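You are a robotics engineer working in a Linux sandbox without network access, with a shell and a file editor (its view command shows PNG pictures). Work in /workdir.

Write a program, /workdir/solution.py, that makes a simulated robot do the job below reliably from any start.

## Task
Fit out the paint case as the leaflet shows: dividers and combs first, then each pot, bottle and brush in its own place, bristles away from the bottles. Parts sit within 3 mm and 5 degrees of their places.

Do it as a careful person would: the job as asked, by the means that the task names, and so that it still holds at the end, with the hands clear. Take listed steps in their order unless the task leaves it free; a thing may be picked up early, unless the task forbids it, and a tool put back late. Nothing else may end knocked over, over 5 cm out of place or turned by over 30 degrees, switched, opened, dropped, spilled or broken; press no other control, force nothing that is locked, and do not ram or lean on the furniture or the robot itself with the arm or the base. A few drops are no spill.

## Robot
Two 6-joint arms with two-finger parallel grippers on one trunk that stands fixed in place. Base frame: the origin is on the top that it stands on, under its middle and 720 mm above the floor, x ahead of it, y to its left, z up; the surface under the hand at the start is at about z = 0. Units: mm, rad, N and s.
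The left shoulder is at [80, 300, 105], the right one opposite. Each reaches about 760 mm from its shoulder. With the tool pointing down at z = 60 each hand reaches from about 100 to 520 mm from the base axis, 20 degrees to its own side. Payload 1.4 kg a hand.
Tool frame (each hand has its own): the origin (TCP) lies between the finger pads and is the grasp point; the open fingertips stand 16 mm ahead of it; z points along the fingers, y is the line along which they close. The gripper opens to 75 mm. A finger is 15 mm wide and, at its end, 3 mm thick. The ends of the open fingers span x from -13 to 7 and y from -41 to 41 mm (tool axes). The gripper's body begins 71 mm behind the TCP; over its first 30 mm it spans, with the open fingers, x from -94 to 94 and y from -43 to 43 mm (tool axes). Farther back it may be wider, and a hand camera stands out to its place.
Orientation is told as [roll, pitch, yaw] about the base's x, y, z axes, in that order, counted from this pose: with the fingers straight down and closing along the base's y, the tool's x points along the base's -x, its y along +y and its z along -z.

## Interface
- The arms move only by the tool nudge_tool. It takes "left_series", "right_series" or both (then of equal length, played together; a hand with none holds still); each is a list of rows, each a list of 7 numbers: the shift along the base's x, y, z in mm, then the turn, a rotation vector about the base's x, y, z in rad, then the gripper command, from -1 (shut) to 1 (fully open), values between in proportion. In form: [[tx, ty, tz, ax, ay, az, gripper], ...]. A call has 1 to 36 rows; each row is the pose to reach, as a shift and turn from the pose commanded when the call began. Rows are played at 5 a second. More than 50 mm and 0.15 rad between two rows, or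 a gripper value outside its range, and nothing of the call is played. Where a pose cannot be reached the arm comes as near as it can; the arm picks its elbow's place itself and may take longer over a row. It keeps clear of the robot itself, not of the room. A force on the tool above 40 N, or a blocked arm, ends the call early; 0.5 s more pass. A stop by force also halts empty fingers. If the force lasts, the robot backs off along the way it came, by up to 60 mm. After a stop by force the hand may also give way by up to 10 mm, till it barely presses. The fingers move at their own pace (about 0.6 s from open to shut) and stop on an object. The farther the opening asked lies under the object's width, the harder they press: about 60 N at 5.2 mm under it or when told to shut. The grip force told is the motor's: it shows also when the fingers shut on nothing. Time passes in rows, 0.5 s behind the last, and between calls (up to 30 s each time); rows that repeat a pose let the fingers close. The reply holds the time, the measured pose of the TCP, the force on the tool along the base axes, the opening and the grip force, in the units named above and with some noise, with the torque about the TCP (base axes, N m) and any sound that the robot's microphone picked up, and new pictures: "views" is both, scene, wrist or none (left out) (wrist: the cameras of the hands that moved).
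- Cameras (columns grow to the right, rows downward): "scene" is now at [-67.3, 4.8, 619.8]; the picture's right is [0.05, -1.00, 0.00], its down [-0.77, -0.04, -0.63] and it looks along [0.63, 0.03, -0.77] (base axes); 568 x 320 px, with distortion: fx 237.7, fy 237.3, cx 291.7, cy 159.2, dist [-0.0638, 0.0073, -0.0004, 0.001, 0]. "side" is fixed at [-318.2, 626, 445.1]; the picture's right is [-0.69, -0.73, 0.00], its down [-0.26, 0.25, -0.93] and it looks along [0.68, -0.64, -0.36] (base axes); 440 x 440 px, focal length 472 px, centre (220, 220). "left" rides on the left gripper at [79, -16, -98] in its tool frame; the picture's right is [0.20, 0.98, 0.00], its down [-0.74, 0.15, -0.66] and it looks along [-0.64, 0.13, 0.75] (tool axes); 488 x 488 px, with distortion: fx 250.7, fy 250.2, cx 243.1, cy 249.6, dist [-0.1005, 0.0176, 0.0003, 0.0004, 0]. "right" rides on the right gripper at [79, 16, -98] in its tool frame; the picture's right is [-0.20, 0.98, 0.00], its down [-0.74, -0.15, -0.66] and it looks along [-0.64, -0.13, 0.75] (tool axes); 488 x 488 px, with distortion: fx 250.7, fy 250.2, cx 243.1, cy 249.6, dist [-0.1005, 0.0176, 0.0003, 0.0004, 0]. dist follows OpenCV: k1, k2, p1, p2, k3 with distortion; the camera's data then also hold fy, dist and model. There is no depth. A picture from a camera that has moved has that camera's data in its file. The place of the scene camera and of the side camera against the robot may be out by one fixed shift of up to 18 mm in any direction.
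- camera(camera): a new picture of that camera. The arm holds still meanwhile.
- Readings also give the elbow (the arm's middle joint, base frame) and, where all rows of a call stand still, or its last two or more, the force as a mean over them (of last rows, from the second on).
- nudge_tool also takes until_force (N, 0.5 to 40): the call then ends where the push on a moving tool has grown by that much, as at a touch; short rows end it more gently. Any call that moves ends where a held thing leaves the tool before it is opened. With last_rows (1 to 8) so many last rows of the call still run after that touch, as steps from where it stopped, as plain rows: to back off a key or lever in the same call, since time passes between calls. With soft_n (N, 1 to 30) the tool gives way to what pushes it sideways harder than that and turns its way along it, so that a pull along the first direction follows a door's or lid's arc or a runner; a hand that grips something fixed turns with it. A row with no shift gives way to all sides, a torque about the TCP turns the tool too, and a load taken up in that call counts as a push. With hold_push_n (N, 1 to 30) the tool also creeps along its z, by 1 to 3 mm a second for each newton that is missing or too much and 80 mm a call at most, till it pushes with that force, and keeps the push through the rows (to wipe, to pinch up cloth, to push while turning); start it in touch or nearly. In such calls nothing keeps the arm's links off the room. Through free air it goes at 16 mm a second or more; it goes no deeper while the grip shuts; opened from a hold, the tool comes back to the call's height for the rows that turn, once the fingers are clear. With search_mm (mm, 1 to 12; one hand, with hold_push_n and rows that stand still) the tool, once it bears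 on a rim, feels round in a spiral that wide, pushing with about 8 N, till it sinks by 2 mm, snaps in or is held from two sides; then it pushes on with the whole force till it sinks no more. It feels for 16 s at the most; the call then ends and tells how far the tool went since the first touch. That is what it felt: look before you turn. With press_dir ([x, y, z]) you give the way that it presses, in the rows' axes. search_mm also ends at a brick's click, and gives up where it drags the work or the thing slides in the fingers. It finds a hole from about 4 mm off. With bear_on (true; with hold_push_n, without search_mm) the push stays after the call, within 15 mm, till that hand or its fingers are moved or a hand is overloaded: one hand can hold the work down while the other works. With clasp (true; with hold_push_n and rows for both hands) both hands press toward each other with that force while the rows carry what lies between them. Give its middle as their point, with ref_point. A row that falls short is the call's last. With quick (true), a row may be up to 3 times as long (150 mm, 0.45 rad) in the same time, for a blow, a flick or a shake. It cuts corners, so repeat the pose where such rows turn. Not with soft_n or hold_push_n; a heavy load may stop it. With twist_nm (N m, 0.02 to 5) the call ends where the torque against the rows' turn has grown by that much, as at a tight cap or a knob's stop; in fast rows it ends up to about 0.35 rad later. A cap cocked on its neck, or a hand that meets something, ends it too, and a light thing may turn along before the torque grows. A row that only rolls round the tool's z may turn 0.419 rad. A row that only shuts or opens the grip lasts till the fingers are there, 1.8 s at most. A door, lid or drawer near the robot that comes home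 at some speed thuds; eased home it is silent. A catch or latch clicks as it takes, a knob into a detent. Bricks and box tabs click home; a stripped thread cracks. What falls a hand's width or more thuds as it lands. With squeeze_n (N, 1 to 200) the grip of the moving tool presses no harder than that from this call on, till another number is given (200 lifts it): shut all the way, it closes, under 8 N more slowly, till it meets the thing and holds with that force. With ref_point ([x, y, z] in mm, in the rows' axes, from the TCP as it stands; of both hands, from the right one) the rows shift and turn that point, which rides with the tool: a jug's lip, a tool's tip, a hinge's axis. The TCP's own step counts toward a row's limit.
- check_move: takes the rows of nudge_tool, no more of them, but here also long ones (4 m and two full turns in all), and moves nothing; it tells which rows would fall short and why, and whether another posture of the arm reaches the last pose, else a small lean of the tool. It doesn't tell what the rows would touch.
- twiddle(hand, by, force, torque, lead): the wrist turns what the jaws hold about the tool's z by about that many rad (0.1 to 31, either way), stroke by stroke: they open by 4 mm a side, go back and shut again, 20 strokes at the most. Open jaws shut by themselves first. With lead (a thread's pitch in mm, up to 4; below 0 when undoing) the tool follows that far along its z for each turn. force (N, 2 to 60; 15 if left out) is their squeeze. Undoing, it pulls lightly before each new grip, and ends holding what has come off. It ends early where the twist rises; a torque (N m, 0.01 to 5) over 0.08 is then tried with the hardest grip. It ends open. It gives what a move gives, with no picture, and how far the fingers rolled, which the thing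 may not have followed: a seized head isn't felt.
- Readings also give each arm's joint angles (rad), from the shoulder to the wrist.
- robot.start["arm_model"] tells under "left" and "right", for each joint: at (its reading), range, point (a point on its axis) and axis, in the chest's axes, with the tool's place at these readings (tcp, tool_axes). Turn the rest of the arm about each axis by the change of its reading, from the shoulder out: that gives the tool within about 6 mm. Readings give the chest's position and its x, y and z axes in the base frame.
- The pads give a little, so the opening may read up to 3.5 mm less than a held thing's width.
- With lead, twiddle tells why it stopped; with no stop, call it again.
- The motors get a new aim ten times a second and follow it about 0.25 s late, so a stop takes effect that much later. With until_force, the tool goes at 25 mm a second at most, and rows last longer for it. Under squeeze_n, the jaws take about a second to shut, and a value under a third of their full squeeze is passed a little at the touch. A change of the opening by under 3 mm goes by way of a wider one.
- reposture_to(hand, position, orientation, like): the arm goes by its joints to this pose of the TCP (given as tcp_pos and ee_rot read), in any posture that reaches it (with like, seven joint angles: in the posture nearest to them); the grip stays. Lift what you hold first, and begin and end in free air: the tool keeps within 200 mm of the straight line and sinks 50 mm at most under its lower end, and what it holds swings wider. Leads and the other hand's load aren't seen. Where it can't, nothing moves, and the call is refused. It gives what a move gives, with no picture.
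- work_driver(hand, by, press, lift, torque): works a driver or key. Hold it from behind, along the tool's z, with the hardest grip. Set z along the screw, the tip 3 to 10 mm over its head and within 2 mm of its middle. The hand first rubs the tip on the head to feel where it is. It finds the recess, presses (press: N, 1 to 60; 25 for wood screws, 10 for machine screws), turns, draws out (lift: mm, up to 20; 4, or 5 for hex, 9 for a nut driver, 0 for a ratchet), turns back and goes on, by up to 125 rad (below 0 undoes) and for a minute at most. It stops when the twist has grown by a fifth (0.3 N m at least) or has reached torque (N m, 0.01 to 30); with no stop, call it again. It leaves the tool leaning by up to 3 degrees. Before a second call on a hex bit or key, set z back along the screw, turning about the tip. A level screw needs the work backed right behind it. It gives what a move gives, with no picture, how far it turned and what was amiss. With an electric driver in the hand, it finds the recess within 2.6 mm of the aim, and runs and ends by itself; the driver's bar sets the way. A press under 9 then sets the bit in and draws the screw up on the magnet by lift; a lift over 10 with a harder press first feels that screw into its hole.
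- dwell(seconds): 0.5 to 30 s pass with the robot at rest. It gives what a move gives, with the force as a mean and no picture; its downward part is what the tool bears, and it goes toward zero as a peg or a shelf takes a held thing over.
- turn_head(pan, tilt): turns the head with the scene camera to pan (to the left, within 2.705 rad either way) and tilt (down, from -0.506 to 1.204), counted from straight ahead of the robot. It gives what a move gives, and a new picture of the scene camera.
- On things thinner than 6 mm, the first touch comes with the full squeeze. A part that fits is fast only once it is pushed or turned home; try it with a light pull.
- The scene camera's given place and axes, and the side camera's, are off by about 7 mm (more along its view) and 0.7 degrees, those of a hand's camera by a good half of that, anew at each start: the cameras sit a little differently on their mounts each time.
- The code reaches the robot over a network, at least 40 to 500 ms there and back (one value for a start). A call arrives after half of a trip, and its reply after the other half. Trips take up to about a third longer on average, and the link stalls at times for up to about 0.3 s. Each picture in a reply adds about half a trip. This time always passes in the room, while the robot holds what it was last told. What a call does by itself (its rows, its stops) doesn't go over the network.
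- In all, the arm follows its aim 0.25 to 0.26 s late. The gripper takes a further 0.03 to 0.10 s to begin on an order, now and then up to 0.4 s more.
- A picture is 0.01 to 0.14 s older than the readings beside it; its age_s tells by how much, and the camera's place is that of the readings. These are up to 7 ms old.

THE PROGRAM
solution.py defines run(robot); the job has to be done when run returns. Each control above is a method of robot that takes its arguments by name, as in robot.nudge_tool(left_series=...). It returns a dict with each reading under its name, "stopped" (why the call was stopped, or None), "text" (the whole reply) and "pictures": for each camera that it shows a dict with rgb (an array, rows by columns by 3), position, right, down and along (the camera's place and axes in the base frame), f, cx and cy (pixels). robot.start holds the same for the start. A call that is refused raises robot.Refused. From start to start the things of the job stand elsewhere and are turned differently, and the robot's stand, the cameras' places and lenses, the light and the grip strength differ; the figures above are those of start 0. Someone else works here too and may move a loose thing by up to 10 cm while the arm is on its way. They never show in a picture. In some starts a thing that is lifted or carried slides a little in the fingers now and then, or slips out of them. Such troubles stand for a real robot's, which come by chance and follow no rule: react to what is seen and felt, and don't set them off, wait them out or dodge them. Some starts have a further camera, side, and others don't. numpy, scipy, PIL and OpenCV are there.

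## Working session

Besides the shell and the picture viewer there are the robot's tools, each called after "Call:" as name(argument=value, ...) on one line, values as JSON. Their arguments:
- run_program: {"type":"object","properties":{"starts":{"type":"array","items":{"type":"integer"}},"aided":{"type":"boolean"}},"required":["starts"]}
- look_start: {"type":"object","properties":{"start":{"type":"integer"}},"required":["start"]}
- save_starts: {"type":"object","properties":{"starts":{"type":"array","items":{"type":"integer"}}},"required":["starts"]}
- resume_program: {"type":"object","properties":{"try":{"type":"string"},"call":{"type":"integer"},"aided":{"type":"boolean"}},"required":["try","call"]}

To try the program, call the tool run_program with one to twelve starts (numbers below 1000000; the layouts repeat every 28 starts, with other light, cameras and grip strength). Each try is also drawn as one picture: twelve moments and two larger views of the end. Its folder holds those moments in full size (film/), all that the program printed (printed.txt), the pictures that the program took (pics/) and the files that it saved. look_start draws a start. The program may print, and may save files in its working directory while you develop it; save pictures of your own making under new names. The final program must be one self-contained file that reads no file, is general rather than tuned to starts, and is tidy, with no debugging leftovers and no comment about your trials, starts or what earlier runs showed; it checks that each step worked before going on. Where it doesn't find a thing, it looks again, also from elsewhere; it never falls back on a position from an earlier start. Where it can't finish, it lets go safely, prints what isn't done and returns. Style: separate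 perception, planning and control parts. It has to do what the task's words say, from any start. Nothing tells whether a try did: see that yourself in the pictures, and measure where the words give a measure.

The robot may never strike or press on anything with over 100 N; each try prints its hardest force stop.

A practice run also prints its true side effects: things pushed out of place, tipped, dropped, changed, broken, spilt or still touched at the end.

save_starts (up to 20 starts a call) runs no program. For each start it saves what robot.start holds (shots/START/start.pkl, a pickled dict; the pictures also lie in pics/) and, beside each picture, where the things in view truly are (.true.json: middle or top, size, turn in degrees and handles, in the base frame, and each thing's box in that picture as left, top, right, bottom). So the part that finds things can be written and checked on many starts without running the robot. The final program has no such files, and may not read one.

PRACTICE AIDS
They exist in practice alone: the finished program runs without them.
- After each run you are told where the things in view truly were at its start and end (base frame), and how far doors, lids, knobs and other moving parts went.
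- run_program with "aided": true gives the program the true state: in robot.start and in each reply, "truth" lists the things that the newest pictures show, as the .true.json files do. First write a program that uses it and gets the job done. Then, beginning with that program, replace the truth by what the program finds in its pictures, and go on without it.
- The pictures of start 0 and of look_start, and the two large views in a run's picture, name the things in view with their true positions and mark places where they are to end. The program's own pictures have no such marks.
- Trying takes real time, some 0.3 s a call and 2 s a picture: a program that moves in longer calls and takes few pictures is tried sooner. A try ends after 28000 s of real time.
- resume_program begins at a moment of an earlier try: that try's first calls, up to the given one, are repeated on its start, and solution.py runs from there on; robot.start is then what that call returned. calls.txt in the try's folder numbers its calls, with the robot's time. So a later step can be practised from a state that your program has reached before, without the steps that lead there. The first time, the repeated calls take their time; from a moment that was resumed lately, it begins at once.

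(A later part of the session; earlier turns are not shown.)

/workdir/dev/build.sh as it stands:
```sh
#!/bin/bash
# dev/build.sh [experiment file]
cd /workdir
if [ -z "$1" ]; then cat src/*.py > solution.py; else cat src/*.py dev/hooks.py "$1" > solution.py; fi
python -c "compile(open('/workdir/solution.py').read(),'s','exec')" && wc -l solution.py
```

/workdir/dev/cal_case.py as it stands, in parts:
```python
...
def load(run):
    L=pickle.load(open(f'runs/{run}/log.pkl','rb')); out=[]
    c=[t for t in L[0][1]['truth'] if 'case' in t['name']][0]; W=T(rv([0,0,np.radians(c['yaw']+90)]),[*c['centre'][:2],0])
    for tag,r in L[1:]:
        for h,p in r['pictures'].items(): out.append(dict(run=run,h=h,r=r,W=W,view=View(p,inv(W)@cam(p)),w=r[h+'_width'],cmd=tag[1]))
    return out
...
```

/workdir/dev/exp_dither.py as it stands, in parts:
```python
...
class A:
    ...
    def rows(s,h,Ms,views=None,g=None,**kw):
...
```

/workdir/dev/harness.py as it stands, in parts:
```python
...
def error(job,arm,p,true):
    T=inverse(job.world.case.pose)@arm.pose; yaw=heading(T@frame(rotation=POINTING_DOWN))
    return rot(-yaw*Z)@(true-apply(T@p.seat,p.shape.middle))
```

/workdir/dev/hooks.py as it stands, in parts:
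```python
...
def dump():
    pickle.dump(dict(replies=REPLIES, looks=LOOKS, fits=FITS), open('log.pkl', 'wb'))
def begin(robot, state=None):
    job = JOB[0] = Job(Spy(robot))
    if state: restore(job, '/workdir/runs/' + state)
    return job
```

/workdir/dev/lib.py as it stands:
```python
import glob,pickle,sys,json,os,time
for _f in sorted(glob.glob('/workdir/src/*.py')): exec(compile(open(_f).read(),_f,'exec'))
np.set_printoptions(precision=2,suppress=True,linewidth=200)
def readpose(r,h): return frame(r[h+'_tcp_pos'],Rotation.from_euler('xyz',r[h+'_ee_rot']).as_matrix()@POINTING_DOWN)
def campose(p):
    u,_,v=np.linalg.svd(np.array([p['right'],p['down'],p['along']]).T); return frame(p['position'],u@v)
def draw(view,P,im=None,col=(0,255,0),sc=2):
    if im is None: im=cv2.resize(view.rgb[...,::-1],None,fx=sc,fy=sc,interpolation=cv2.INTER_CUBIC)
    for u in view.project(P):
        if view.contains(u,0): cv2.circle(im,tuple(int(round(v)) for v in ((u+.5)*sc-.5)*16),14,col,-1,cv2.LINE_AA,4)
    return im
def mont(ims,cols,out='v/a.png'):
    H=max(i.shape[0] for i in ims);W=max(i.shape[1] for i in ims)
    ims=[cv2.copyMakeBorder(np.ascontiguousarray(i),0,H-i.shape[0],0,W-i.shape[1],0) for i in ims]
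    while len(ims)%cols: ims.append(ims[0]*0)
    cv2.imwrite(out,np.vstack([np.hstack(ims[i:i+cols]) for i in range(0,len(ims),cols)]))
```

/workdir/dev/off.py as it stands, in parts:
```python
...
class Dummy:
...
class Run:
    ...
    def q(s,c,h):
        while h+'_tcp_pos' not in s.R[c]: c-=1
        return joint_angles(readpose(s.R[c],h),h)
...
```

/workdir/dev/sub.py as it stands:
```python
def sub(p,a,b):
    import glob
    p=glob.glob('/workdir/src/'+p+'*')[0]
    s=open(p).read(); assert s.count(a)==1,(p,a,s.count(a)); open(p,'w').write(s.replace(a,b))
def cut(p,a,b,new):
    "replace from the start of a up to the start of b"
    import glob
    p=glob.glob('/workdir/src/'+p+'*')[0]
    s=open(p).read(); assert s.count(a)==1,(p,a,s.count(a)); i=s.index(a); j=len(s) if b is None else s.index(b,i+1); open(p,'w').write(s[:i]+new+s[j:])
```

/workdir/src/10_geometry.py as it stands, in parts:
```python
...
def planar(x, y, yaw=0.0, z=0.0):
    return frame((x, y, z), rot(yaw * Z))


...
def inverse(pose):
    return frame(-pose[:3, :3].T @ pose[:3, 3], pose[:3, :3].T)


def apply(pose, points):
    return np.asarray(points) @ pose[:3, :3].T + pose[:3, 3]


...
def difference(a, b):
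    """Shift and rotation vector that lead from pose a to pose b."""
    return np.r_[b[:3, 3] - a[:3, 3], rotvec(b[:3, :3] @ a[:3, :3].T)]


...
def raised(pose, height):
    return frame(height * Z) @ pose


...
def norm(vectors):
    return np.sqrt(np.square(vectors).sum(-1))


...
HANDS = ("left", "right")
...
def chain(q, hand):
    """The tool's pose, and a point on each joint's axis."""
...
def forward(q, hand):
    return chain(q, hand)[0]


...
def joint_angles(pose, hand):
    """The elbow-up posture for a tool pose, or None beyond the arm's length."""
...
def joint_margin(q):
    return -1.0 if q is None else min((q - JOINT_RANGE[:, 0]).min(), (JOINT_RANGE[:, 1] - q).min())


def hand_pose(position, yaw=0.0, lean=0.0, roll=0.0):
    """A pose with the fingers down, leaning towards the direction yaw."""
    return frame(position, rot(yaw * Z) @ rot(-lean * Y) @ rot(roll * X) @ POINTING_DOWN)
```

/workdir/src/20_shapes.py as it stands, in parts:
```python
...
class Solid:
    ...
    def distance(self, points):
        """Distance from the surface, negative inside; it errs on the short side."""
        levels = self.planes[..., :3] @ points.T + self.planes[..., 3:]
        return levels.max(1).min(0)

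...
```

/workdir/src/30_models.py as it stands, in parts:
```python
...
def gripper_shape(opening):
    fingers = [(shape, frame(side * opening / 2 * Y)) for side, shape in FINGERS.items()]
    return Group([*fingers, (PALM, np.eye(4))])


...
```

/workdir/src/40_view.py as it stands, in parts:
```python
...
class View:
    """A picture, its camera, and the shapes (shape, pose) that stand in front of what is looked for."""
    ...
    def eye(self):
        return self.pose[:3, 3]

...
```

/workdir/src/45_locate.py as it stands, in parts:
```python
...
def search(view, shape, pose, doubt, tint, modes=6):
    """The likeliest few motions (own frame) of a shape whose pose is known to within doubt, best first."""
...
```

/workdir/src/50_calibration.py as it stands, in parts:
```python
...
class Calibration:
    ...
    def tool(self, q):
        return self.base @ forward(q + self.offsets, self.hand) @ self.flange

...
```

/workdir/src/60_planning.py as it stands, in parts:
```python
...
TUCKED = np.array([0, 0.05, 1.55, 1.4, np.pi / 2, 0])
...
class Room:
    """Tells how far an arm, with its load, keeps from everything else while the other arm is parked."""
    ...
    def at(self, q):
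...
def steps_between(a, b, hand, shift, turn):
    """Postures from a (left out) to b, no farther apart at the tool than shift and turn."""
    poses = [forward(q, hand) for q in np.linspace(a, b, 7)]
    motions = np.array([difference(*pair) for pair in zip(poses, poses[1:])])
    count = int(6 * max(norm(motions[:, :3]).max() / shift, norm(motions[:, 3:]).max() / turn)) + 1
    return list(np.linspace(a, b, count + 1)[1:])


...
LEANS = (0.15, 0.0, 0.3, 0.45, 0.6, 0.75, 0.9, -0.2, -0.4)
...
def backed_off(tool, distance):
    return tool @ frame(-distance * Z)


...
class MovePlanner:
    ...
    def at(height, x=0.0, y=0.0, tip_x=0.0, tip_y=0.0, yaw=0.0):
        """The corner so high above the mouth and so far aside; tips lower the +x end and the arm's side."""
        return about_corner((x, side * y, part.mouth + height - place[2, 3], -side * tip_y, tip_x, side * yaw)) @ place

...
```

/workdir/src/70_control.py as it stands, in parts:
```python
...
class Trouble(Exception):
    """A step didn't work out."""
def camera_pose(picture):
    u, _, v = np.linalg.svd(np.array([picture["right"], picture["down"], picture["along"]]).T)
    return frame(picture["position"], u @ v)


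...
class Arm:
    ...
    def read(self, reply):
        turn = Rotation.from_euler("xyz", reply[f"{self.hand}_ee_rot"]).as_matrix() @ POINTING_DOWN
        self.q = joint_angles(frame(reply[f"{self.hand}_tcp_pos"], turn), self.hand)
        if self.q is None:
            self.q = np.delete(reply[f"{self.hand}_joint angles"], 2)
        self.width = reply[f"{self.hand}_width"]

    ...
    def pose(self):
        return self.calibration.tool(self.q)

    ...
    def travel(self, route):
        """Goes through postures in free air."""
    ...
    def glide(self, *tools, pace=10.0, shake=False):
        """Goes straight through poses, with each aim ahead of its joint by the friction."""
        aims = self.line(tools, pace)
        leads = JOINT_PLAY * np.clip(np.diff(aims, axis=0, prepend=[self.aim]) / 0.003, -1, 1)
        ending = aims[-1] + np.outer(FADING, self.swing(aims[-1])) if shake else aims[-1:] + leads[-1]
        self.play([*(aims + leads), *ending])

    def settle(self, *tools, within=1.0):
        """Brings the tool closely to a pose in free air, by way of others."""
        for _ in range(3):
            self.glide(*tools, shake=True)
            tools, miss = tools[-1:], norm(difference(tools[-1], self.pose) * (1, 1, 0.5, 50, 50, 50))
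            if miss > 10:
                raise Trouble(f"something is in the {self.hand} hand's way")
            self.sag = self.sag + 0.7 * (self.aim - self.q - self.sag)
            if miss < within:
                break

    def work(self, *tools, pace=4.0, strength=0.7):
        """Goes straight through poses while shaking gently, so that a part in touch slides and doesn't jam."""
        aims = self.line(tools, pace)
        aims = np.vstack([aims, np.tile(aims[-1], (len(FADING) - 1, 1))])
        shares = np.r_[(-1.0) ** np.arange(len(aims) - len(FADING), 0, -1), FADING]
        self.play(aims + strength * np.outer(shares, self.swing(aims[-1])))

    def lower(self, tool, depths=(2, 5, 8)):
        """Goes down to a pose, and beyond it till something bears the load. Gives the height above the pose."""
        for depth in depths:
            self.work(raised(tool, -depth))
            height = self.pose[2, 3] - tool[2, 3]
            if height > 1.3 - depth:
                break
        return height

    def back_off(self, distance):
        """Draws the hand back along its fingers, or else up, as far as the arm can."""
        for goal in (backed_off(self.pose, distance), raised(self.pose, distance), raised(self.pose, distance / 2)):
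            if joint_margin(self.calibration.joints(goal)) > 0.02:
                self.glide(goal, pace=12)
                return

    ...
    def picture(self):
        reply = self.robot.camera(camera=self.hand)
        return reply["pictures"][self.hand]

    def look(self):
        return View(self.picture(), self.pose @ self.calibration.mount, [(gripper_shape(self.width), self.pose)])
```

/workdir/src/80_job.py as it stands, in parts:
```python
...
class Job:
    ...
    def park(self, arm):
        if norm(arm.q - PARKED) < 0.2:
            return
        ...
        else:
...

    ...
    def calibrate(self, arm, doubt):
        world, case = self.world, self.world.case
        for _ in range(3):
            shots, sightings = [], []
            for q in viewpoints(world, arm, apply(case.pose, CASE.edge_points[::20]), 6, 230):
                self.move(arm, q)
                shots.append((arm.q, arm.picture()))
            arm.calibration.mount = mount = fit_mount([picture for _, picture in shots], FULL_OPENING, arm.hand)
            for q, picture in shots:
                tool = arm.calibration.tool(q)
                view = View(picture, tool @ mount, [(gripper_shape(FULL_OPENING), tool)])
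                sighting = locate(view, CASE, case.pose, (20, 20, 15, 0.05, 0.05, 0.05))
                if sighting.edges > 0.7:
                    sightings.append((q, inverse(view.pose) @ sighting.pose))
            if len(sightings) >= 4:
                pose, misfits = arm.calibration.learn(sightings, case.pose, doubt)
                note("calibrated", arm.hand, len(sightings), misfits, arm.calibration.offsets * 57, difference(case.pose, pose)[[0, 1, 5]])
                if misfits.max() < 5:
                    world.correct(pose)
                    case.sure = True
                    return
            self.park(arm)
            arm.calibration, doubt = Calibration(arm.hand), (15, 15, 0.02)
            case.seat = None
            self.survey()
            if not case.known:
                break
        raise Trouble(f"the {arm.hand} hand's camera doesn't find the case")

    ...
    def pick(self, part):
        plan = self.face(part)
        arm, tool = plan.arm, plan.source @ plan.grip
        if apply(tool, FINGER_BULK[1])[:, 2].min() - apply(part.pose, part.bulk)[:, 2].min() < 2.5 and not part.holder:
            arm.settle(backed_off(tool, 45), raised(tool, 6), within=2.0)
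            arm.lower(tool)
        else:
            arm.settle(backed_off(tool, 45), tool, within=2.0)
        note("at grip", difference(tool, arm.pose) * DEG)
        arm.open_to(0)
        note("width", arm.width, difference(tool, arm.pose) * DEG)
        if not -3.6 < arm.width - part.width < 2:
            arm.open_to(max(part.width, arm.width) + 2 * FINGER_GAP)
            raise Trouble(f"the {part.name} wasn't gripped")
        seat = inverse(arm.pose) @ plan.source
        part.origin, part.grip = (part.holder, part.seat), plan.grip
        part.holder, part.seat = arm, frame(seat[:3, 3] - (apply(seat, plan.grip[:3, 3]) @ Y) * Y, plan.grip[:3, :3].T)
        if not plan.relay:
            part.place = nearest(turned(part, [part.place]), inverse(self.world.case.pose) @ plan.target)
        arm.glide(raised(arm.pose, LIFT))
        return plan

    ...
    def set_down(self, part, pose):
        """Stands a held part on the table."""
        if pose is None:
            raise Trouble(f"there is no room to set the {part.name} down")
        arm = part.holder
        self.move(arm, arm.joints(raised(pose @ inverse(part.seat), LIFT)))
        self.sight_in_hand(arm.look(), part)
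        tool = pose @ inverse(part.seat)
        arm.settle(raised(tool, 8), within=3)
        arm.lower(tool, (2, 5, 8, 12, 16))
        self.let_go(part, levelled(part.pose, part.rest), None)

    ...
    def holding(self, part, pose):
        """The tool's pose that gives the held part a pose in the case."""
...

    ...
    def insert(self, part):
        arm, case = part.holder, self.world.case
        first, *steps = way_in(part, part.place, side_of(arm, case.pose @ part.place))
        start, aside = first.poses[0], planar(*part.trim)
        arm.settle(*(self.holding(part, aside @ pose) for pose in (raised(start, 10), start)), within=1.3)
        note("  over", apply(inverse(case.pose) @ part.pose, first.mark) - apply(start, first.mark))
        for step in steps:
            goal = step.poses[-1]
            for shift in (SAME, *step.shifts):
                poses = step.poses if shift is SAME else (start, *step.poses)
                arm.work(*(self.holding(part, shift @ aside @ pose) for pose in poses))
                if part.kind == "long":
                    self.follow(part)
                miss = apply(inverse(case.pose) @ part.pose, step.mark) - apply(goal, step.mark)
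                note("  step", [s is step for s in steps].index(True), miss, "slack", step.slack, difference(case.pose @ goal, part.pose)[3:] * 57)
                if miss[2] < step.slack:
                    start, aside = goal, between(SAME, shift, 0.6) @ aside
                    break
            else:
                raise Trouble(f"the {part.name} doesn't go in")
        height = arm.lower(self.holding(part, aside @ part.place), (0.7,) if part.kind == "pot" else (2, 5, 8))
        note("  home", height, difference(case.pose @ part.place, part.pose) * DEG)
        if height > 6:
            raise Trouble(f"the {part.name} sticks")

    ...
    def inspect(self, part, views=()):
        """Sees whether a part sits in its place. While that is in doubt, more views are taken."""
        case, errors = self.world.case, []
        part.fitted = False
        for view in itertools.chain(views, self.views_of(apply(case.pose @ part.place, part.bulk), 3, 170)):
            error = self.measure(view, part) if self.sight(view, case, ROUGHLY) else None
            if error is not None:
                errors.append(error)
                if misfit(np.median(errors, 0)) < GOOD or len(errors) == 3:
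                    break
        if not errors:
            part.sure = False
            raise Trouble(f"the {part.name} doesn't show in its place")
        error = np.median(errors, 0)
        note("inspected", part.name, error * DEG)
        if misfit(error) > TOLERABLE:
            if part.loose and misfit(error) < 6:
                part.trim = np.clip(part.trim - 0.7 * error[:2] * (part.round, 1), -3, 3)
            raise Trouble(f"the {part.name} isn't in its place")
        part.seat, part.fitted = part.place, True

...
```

```bash
cd /workdir; export OMP_NUM_THREADS=1; cat > dev/t.py <<'E'
exec(open('dev/off.py').read())
for run in ('024_start1','024_start6','024_start8','025_start13','025_start14','025_start15'):
    R=Run(run); out=[]; S=R.R[0]
    M={h:inverse(readpose(S,h))@camera_pose(S['pictures'][h]) for h in HANDS}
    for c in R.shots:
        n,k=R.K[c]
        if n!='camera': continue
        h=k['camera']; cam=camera_pose(R.R[c]['pictures'][h]); tool=forward(R.q(c,h),h)
        out.append((norm(difference(tool,cam@inverse(M[h]))[:3]),c,R.q(c,h)[2]))
    print(run,len(out),np.percentile([o[0] for o in out],[10,50,75,90,97,100]),[(round(float(a),1),b,round(float(q),2)) for a,b,q in sorted(out)[::-1][:7]])
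E
python dev/t.py; grep -n "^39[4-9]\|^48[0-2]" runs/025_start14/calls.txt | cut -c1-150
```

```text
024_start1 61 [0.18 0.33 0.49 0.78 2.06 2.24] [(2.2, 12, 0.46), (2.1, 17, 0.67), (2.1, 10, 1.07), (1.5, 19, 1.04), (1.2, 28, 2.25), (1.2, 15, 0.96), (0.8, 66, 1.54)]
024_start6 17 [0.2  0.6  0.82 1.3  2.12 2.61] [(2.6, 16, 1.25), (1.6, 21, 0.83), (1.1, 11, 1.92), (1.1, 31, 1.36), (0.8, 35, 2.0), (0.6, 64, 1.14), (0.6, 9, 1.54)]
024_start8 71 [0.34 0.63 1.07 1.57 1.98 2.48] [(2.5, 14, 1.42), (2.2, 20, 1.15), (2.0, 18, 1.66), (1.7, 319, 1.27), (1.7, 232, 1.62), (1.6, 249, 1.74), (1.6, 311, 0.84)]
025_start13 116 [0.31 0.58 0.87 1.45 1.94 8.55] [(8.6, 13, 0.77), (4.2, 15, 1.47), (2.9, 399, 0.67), (2.1, 17, 0.76), (1.8, 33, 0.84), (1.8, 110, 2.33), (1.7, 94, 2.15)]
025_start14 166 [0.43 0.84 1.25 1.57 1.87 4.48] [(4.5, 442, 0.71), (3.2, 394, 0.66), (2.0, 13, 1.51), (2.0, 55, 2.1), (2.0, 60, 2.09), (1.9, 281, 2.18), (1.8, 67, 2.18)]
025_start15 142 [0.26 0.6  0.79 1.28 1.56 2.13] [(2.1, 96, 1.89), (2.0, 36, 0.96), (1.7, 40, 0.44), (1.6, 21, 1.52), (1.6, 451, 0.62), (1.5, 98, 1.84), (1.5, 19, 0.99)]
394:394 973.6 s camera
395:395 977.2 s nudge_tool
396:396 977.3 s camera
397:397 981.2 s nudge_tool
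398:398 981.4 s camera
399:399 987.0 s nudge_tool
480:480 1181.9 s nudge_tool
481:481 1182.0 s camera
482:482 1187.5 s nudge_tool
```

```bash
cd /workdir; export OMP_NUM_THREADS=1; cat > dev/t.py <<'E'
exec(open('dev/off.py').read())
R=Run('025_start14'); S=R.R[0]
M={h:inverse(readpose(S,h))@camera_pose(S['pictures'][h]) for h in HANDS}
for c in (394,396,398,421,442,461,481,501,288,265):
    if c not in R.shots: continue
    h='right'; p=R.R[c]['pictures'][h]; cam=camera_pose(p); tool=forward(R.q(c,h),h); rows=np.array(R.K[c-1][1]['right_series'])
    tr=[np.array([t['centre'] for t in R.R[k]['truth'] if 'green' in t['name']][0]) for k in (c-2,c-1,c) if R.R[k].get('truth')]
    print(c,'age',p['age_s'],'cam-read',difference(tool,cam@inverse(M[h]))[:3],'rows',len(rows),rows[-3:,:3].round(0).tolist(),'t',R.R[c-1]['time'],tr[-2:],tool[:3,3])
print(R.R[480]['text'][:700])
E
python dev/t.py
```

```text
394 age 0.035 cam-read [-0.4  -0.88 -3.08] rows 11 [[250.0, 170.0, 67.0], [270.0, 175.0, 56.0], [276.0, 177.0, 51.0]] t 973.4 [array([422.,   9.,  89.]), array([423.,   9.,  92.])] [426.7  27.3 140.3]
396 age 0.026 cam-read [ 1.15  0.46 -0.04] rows 2 [[6.0, 3.0, 10.0], [8.0, 3.0, 13.0]] t 977.2 [array([436.,  18., 118.]), array([436.,  18., 118.])] [433.9  30.7 157.4]
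398 age 0.027 cam-read [0.85 0.62 0.16] rows 2 [[-3.0, -3.0, -10.0], [-4.0, -4.0, -13.0]] t 981.2 [array([433.,  13., 109.]), array([433.,  13., 109.])] [431.1  27.2 147.4]
421 age 0.025 cam-read [1.03 0.48 0.7 ] rows 2 [[-2.0, 1.0, 30.0], [-4.0, 1.0, 40.0]] t 1037.1 [array([436.,   7., 102.]), array([436.,   7., 102.])] [431.4  21.  142.5]
442 age 0.02 cam-read [2.46 1.39 3.47] rows 2 [[1.0, -1.0, 30.0], [0.0, -2.0, 39.0]] t 1087.9 [array([432.,   8.,  99.]), array([434.,   9., 102.])] [428.   20.1 136.8]
461 age 0.045 cam-read [ 0.75  0.02 -0.18] rows 2 [[4.0, 1.0, 30.0], [3.0, 1.0, 40.0]] t 1134.9 [array([432.,   7.,  94.]), array([434.,   9.,  98.])] [428.9  21.7 139.8]
481 age 0.047 cam-read [ 0.6  -0.04 -0.96] rows 2 [[-1.0, -0.0, 30.0], [-2.0, -1.0, 39.0]] t 1181.9 [array([432.,   8.,  91.]), array([433.,   9.,  95.])] [430.2  24.6 139.2]
501 age 0.026 cam-read [ 0.95  0.22 -0.19] rows 2 [[-2.0, -1.0, 30.0], [-4.0, -1.0, 40.0]] t 1230.6 [array([435.,   9., 102.]), array([435.,   9., 102.])] [430.   21.4 141.4]
288 age 0.032 cam-read [ 1.15  0.36 -0.46] rows 1 [[10.0, -1.0, -2.0]] t 715.7 [array([ 163., -170.,   28.]), array([ 163., -170.,   28.])] [425.9  68.3 141.9]
time: 1181.9
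left_tcp_pos: [-160.5, 602.9, 136.0]
left_ee_rot: [-0.002, -0.105, 2.199]
left_contact_force: [0.0, 0.4, 0.1]
left_ft_torque: [0.02, 0.02, 0.0]
left_width: 74.6
left_grasp_force: 0.0
left_joint angles: [-2.201, 0.489, 0.0, 1.155, 1.391, 1.569, -0.002]
left_elbow: [-27.6, 415.0, 337.5]
right_tcp_pos: [430.2, 24.6, 139.2]
right_ee_rot: [0.021, -0.389, 1.042]
right_contact_force: [-2.1, -1.8, -2.3]
right_ft_torque: [0.02, -0.03, 0.03]
right_width: 34.6
right_grasp_force: 54.0
right_joint angles: [0.698, 0.812, 0.0, 0.627, 1.342, 1.422, -0.321]
right_elbow: [221.6, -163.1, 288.3]
right joints allow a turn about the tool's z of: [2.443, -1.745]
chest position: [0.2, 0.2, 104.9]
chest
```

```bash
cd /workdir
cat > /tmp/e.py <<'E'
exec(open('/workdir/dev/sub.py').read())
sub('70','''        reply = self.robot.camera(camera=self.hand)
        return reply["pictures"][self.hand]''','''        """A picture from the hand, once the links have stopped swaying."""
        self.read(self.robot.dwell(seconds=0.5))
        return self.robot.camera(camera=self.hand)["pictures"][self.hand]''')
cut('70','    def settle(','    def work(','''    def settle(self, *tools, within=(2, 2, 4), tries=3):
        """Brings the tool to a pose in free air, by way of others, and shakes it till it is within (x, y, z) of it."""
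        for count in range(tries):
            self.glide(*tools, shake=True)
            tools, miss = tools[-1:], difference(tools[-1], self.pose)
            if norm(miss * (1, 1, 0.5, 50, 50, 50)) > 10:
                raise Trouble(f"something is in the {self.hand} hand's way")
            self.sag = self.sag + (self.aim - self.q - self.sag) / (count + 1.5)
            if norm(miss[:3] / within) < 1:
                break

''')
cut('70','    def lower(','    def back_off','''    def lower(self, tool, most=8):
        """Goes down to a pose, and beyond it till something bears the load."""
        for depth in range(2, most + 1, 3):
            self.work(raised(tool, -depth))
            if self.pose[2, 3] - tool[2, 3] > 1.3 - depth:
                break

''')
sub('80','''                shots.append((arm.q, arm.picture()))''','''                shots.append((arm.picture(), arm.q))''')
sub('80','[picture for _, picture in shots]','[picture for picture, _ in shots]')
sub('80','for q, picture in shots:','for picture, q in shots:')
sub('80','arm.settle(backed_off(tool, 45), raised(tool, 6), within=2.0)','arm.settle(backed_off(tool, 45), raised(tool, 6))')
sub('80','arm.settle(backed_off(tool, 45), tool, within=2.0)','arm.settle(backed_off(tool, 45), tool)')
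sub('80','''        arm.settle(raised(tool, 8), within=3)
        arm.lower(tool, (2, 5, 8, 12, 16))''','''        arm.settle(raised(tool, 8), within=(4, 4, 4))
        arm.lower(tool, most=17)''')
sub('80','within=1.3)','within=(1.3, 1.3, 3), tries=4)')
sub('80','''        height = arm.lower(self.holding(part, aside @ part.place), (0.7,) if part.kind == "pot" else (2, 5, 8))
''','''        home = self.holding(part, planar(*part.trim) @ part.place if part.loose else aside @ part.place)
        if part.loose:
            arm.settle(raised(home, 1.2), within=(0.9, 1.1, 3) if part.round else (4, 0.7, 3.5), tries=7)
        else:
            arm.lower(home)
        height = arm.pose[2, 3] - home[2, 3]
''')
sub('80','part.trim - 0.7 * error[:2]','part.trim - 0.4 * error[:2]')
sub('70','''        return View(self.picture(), self.pose @ self.calibration.mount, [(gripper_shape(self.width), self.pose)])''','''        picture = self.picture()
        return View(picture, self.pose @ self.calibration.mount, [(gripper_shape(self.width), self.pose)])''')
E
python /tmp/e.py
cat > dev/e3.py <<'E'
def run(robot):
    job = begin(robot); out = []
    arm = job.arms[0]; job.park(arm.other)
    top = TUCKED - 0.3 * np.eye(6)[1]; arm.travel([top])
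    room = Room(job.world, arm, 50); rng = np.random.default_rng(int(robot.start['head pan, tilt'][0] * 1000) % 1000)
    here = forward(arm.aim, 'left')
    while len(out) < 900 and time.time() - T0 < 700:
        p = rng.uniform((-10, -300, 24), (320, 520, 130)); az = np.arctan2(*(p - arm.base)[1::-1])
        tool = hand_pose(p, az + rng.normal() * 0.9, rng.choice(LEANS)); q = joint_angles(tool, 'left')
        if joint_margin(q) < 0.06 or q[0] < -1.5: continue
        room.points = room.points; d = room.at(q)
        if d < -12 or tool[2, 3] < 24: continue
        near = min((shape.distance(apply(back, apply(tool, room.points))) - room.radii).min() for shape, back, _, _ in room.solids)
        if near > 70: continue
        way = [top, np.r_[q[0], top[1:]], q - 0.3 * np.eye(6)[1], q]
        aims = [x for a, b in zip(way, way[1:]) for x in steps_between(a, b, 'left', 120, 0.45)]
        rows = [[*difference(here, forward(x, 'left')), 50 / 37.5 - 1] for x in aims]
        try: r = robot.check_move(left_series=rows)
        except robot.Refused as e: r = dict(text='REFUSED %s' % e)
        out.append((q, aims, r['text']))
    pickle.dump(out, open('probe.pkl', 'wb')); print(len(out), out[0][2][:300])
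E
dev/build.sh dev/e3.py
```

```text
2099 solution.py
```

Call:
run_program(starts=[0,13], aided=true)

```text
start 0: the program ran to its end; ended at 90 s after 903 calls; force stops 0; side effects: none; picture: runs/026_start0/film.png
truly, at the start (base frame, mm): wooden paint case middle [383.0, 7.0, 22.0], turned -88.0 degrees; long divider middle [189.0, 43.0, 20.0], turned -93.0 degrees; short divider middle [426.0, 330.0, 20.0], turned -84.0 degrees; short divider middle [430.0, 294.0, 20.0], turned -84.0 degrees; short divider middle [434.0, 258.0, 20.0], turned -84.0 degrees; short divider middle [438.0, 222.0, 20.0], turned -84.0 degrees; short divider middle [443.0, 187.0, 20.0], turned -84.0 degrees; brush comb middle [111.0, 72.0, 15.0], turned -2.0 degrees; brush comb middle [112.0, -105.0, 15.0], turned 3.0 degrees; red paint pot middle [178.0, -274.0, 28.0], turned -89.0 degrees; orange paint pot middle [167.0, -374.0, 28.0], turned 99.0 degrees; yellow paint pot middle [239.0, -142.0, 28.0], turned 76.0 degrees; green paint pot middle [427.0, -404.0, 28.0], turned 171.0 degrees; blue paint pot middle [126.0, -194.0, 28.0], turned 4.0 degrees; purple paint pot middle [345.0, -276.0, 28.0], turned -94.0 degrees; oil bottle middle [436.0, -216.0, 37.0], turned 24.0 degrees
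truly, at the end (base frame, mm): wooden paint case middle [383.0, 7.0, 22.0], turned -88.0 degrees; long divider middle [189.0, 43.0, 20.0], turned -93.0 degrees; short divider middle [426.0, 330.0, 20.0], turned -84.0 degrees; short divider middle [430.0, 294.0, 20.0], turned -84.0 degrees; short divider middle [434.0, 258.0, 20.0], turned -84.0 degrees; short divider middle [438.0, 222.0, 20.0], turned -84.0 degrees; short divider middle [443.0, 187.0, 20.0], turned -84.0 degrees; brush comb middle [111.0, 72.0, 15.0], turned -2.0 degrees; brush comb middle [112.0, -105.0, 15.0], turned 3.0 degrees; red paint pot middle [178.0, -274.0, 28.0], turned -89.0 degrees; orange paint pot middle [167.0, -374.0, 28.0], turned 99.0 degrees; yellow paint pot middle [239.0, -142.0, 28.0], turned 76.0 degrees; green paint pot middle [427.0, -404.0, 28.0], turned 171.0 degrees; blue paint pot middle [126.0, -194.0, 28.0], turned 4.0 degrees; purple paint pot middle [345.0, -276.0, 28.0], turned -94.0 degrees; oil bottle middle [436.0, -216.0, 37.0], turned 24.0 degrees
900 left hand would fall short: row 4, 5 (row 4: the arm would meet the robot's body; short by 9.0 mm and 0.017 rad; no clear posture reaches the last pose from here; it does with the tool turned by [0.035, 0.244, -0.087] rad about the base axes)

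start 13: the program ran to its end; ended at 372 s after 903 calls; force stops 0; side effects: none; picture: runs/026_start13/film.png
truly, at the start (base frame, mm): wooden paint case middle [376.0, 218.0, 22.0], turned -91.0 degrees; long divider middle [199.0, 182.0, 20.0], turned -90.0 degrees; short divider middle [446.0, 590.0, 20.0], turned -77.0 degrees; short divider middle [455.0, 555.0, 20.0], turned -77.0 degrees; short divider middle [463.0, 520.0, 20.0], turned -77.0 degrees; short divider middle [471.0, 485.0, 20.0], turned -77.0 degrees; short divider middle [479.0, 450.0, 20.0], turned -77.0 degrees; brush comb middle [227.0, 328.0, 15.0], turned 2.0 degrees; brush comb middle [366.0, -3.0, 15.0], turned 59.0 degrees; red paint pot middle [142.0, -200.0, 28.0], turned 138.0 degrees; orange paint pot middle [378.0, -117.0, 28.0], turned -154.0 degrees; yellow paint pot middle [131.0, -124.0, 28.0], turned -99.0 degrees; green paint pot middle [283.0, -47.0, 28.0], turned -90.0 degrees; blue paint pot middle [96.0, 57.0, 28.0], turned 106.0 degrees; purple paint pot middle [284.0, -142.0, 28.0], turned -87.0 degrees; oil bottle middle [121.0, -63.0, 37.0], turned 47.0 degrees
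truly, at the end (base frame, mm): wooden paint case middle [376.0, 218.0, 22.0], turned -91.0 degrees; long divider middle [199.0, 182.0, 20.0], turned -90.0 degrees; short divider middle [446.0, 590.0, 20.0], turned -77.0 degrees; short divider middle [455.0, 555.0, 20.0], turned -77.0 degrees; short divider middle [463.0, 520.0, 20.0], turned -77.0 degrees; short divider middle [471.0, 485.0, 20.0], turned -77.0 degrees; short divider middle [479.0, 450.0, 20.0], turned -77.0 degrees; brush comb middle [227.0, 328.0, 15.0], turned 2.0 degrees; brush comb middle [366.0, -3.0, 15.0], turned 59.0 degrees; red paint pot middle [142.0, -200.0, 28.0], turned 138.0 degrees; orange paint pot middle [378.0, -117.0, 28.0], turned -154.0 degrees; yellow paint pot middle [131.0, -124.0, 28.0], turned -99.0 degrees; green paint pot middle [283.0, -47.0, 28.0], turned -90.0 degrees; blue paint pot middle [96.0, 57.0, 28.0], turned 106.0 degrees; purple paint pot middle [284.0, -142.0, 28.0], turned -87.0 degrees; oil bottle middle [121.0, -63.0, 37.0], turned 47.0 degrees
900 every row is in reach
```

```bash
cd /workdir; export OMP_NUM_THREADS=1; cat > dev/t.py <<'E'
exec(open('dev/off.py').read())
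import re,collections
job=Job(Dummy(pickle.load(open('shots/0/start.pkl','rb')))); JOB[0]=job; arm=job.arms[0]; room=Room(job.world,arm,50)
S=[]; why=collections.Counter()
for d in ('026_start0','026_start13'):
    for q,aims,text in pickle.load(open('runs/%s/probe.pkl'%d,'rb')):
        m=re.search(r'fall short: row ([\d, to-]+) \(row (\d+): (.*?); short by (\S+) mm',text)
        why[m[3] if m else text[:40]]+=1
        if not m: S.append((q,0,0)); continue
        k=int(m[2])-1
        if 'body' in m[3]: S.append((aims[k],1,float(m[4])))
print(why)
names=['trunk','wall','own','othersh','otherarm']
rows=[]
for q,bad,by in S:
    joints=chain(q,'left')[1]; links=np.vstack([np.linspace(joints[2],joints[3],5),joints[4]]); T=forward(q,'left')
    pts=np.vstack([apply(T,room.points),links]); rad=np.r_[room.radii,[42.]*6]; ds=[]
    for shape,back,mid,own in room.solids:
        d=shape.distance(apply(back,pts))-rad
        if own: d=d[:-6]
        ds.append((d.min(),d.argmin()))
    k=int(np.argmin([d[0] for d in ds])); rows.append((names[k],ds[k][0],bad,by,ds[k][1],q,T))
for n in names:
    for lo in range(-15,70,8):
        a=[r for r in rows if r[0]==n and lo<=r[1]<lo+8]
        if a: print(n,lo,len(a),sum(r[2] for r in a),end=' | ')
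    print()
for r in sorted([r for r in rows if r[2] and r[1]>4],key=lambda r:-r[1]-r[3])[:40]:
    i=r[4]; print(r[0],'%.0f'%r[1],r[3],'cam' if i<4 else 'link' if i>=len(room.points) else room.points[i].round(),r[6][:3,3].round(),r[5].round(2))
pickle.dump(S,open('dev/probe.pkl','wb'))
E
python dev/t.py
```

```text
Counter({'every row is in reach': 1455, "the arm would meet the robot's body": 332, 'joint 4 at its end (1 is at the shoulder)': 8, 'joint 6 at its end (1 is at the shoulder)': 5})
trunk -15 45 38 | trunk -7 67 44 | trunk 1 52 17 | trunk 9 68 6 | trunk 17 54 5 | trunk 25 60 3 | trunk 33 54 3 | trunk 41 61 0 | trunk 49 73 0 | trunk 57 77 0 | trunk 65 50 0 | 

own -15 55 42 | own -7 85 50 | own 1 99 33 | own 9 87 21 | own 17 108 6 | own 25 103 1 | own 33 88 0 | own 41 97 1 | own 49 54 0 | own 57 65 0 | own 65 38 0 | 
othersh -15 20 9 | othersh -7 24 4 | othersh 1 22 5 | othersh 9 22 2 | othersh 17 20 0 | othersh 25 18 0 | othersh 33 22 0 | othersh 41 19 0 | othersh 49 20 0 | othersh 57 8 0 | othersh 65 10 0 | 

trunk 31 76.0 cam [  -3. -135.  207.] [1.68 0.47 0.93 1.37 1.7  1.04]
trunk 32 70.0 [ -10.    0. -195.] [  63. -149.  252.] [1.72 0.19 1.32 0.9  2.2  0.9 ]
trunk 7 80.0 [  7. -41. -37.] [  1. -85.  94.] [ 1.46  0.25  1.79  0.82  0.7  -1.21]
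trunk 20 66.0 cam [  66. -163.  177.] [1.67 0.1  1.79 0.34 2.02 0.55]
trunk 18 66.0 cam [  81. -131.  162.] [1.63 0.13 1.68 0.68 2.07 0.91]
trunk 13 66.0 cam [  71. -113.  149.] [1.62 0.15 1.64 0.83 1.97 1.06]
own 15 54.0 cam [201. 441.  34.] [-0.79 -0.35  2.47  0.72  1.54 -0.09]
own 8 59.0 cam [168. 462. 100.] [-1.37 -1.3   2.82  0.6   0.98 -0.56]
trunk 8 57.0 cam [  37. -141.  260.] [1.72 0.21 1.2  1.02 2.02 0.79]
own 12 53.0 cam [174. 143.  49.] [ 1.03 -0.71  2.65  0.63  1.74  0.26]
own 16 47.0 cam [182. 116.  53.] [ 0.85 -0.9   2.84  0.33  1.34 -0.19]
own 42 19.0 [  7.  49. -50.] [ 52. 168.  62.] [ 1.13 -0.11  2.32  1.25  1.33  0.6 ]
own 9 50.0 cam [184. 438.  59.] [-0.72 -0.76  2.62  0.71  1.78  0.32]
own 8 51.0 cam [236. 343.  34.] [-0.23 -0.27  2.41  0.85  1.56 -0.07]
trunk 41 16.0 [-90.  48. -60.] [ 73. -18. 193.] [ 1.43  0.    1.57  1.42  1.14 -1.91]
own 18 38.0 cam [278. 282.  84.] [-0.06 -1.09  2.82  0.39  1.3  -0.3 ]
own 13 42.0 cam [269. 310.  93.] [ 0.01 -1.19  2.81  0.47  1.67  0.11]
trunk 38 17.0 [-90.   5. -68.] [ 70. -24. 179.] [ 1.44 -0.01  1.64  1.32  1.13 -1.81]
othersh 6 48.0 [-90. -48. -60.] [ 127. -185.   27.] [1.46 0.44 1.83 0.13 1.68 0.12]
trunk 36 16.0 [ 7. 28. 16.] [ 16.  85. 165.] [ 1.88 -0.45  2.03  1.26  1.46 -1.49]
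own 17 33.0 [-11.  51. -62.] [184. 281.  71.] [ 0.01 -0.59  2.44  1.26  1.72  1.35]
own 13 36.0 cam [ 72.  94. 123.] [ 1.57 -1.35  2.8   0.49  1.65  0.07]
own 7 41.0 cam [248. 345. 124.] [-0.63 -1.25  2.72  0.66  0.97 -0.58]
own 17 31.0 cam [ 28.  88. 104.] [ 1.53 -1.07  2.73  0.51  1.22 -0.4 ]
trunk 23 24.0 [ -6. -28.  12.] [91. 52. 56.] [ 1.55 -0.71  2.78  0.19  1.76  0.15]
own 17 29.0 cam [210. 144. 124.] [ 0.74 -1.28  2.8   0.42  1.47 -0.08]
othersh 5 41.0 [ -0.  51. -62.] [  21. -169.   31.] [ 1.53  0.8   1.09  1.21  0.97 -1.51]
own 9 37.0 [ -16.   18. -162.] [236. 185. 100.] [ 0.73 -1.35  2.88  0.43  1.82  0.2 ]
trunk 27 17.0 [-4. 25. 16.] [  3. 170.  45.] [ 1.75 -0.38  2.45  1.07  1.57  0.86]
own 20 23.0 [  7.  49. -50.] [142. 223.  54.] [ 0.15 -0.19  2.42  1.23  1.34  0.6 ]
own 13 28.0 [  9.  48. -85.] [ 79. 178.  54.] [ 0.85 -0.48  2.52  1.12  1.33  0.63]
own 7 34.0 cam [ 25. 185.  44.] [ 1.91 -0.72  2.59  1.04  1.76  0.68]
own 6 35.0 cam [153. 214.  51.] [ 0.7  -0.67  2.54  1.08  1.34 -0.88]
own 8 33.0 [  7. -28.  16.] [123. 254.  86.] [ 0.87 -0.52  2.39  1.37  1.64 -0.16]
trunk 14 26.0 cam [149.  64.  24.] [ 1.35 -0.6   2.88 -0.    1.84  0.22]
trunk 14 25.0 [-90.  48. -60.] [-12.  90. 149.] [ 1.96 -0.43  2.08  1.1   1.48 -0.73]
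trunk 8 31.0 [-4. 25. 16.] [ 98. 191.  27.] [ 0.63 -0.13  2.5   1.09  1.32  0.64]
own 6 32.0 [  7. -25.  16.] [113. 341.  98.] [-0.59 -0.55  2.35  1.44  1.59 -0.04]
trunk 6 32.0 [-90. -48. -60.] [ 10.  58. 194.] [ 1.96 -0.47  2.    1.02  1.98  0.5 ]
own 14 24.0 cam [ 90. 484.  94.] [-1.05 -1.03  2.67  0.73  2.09  0.47]
```

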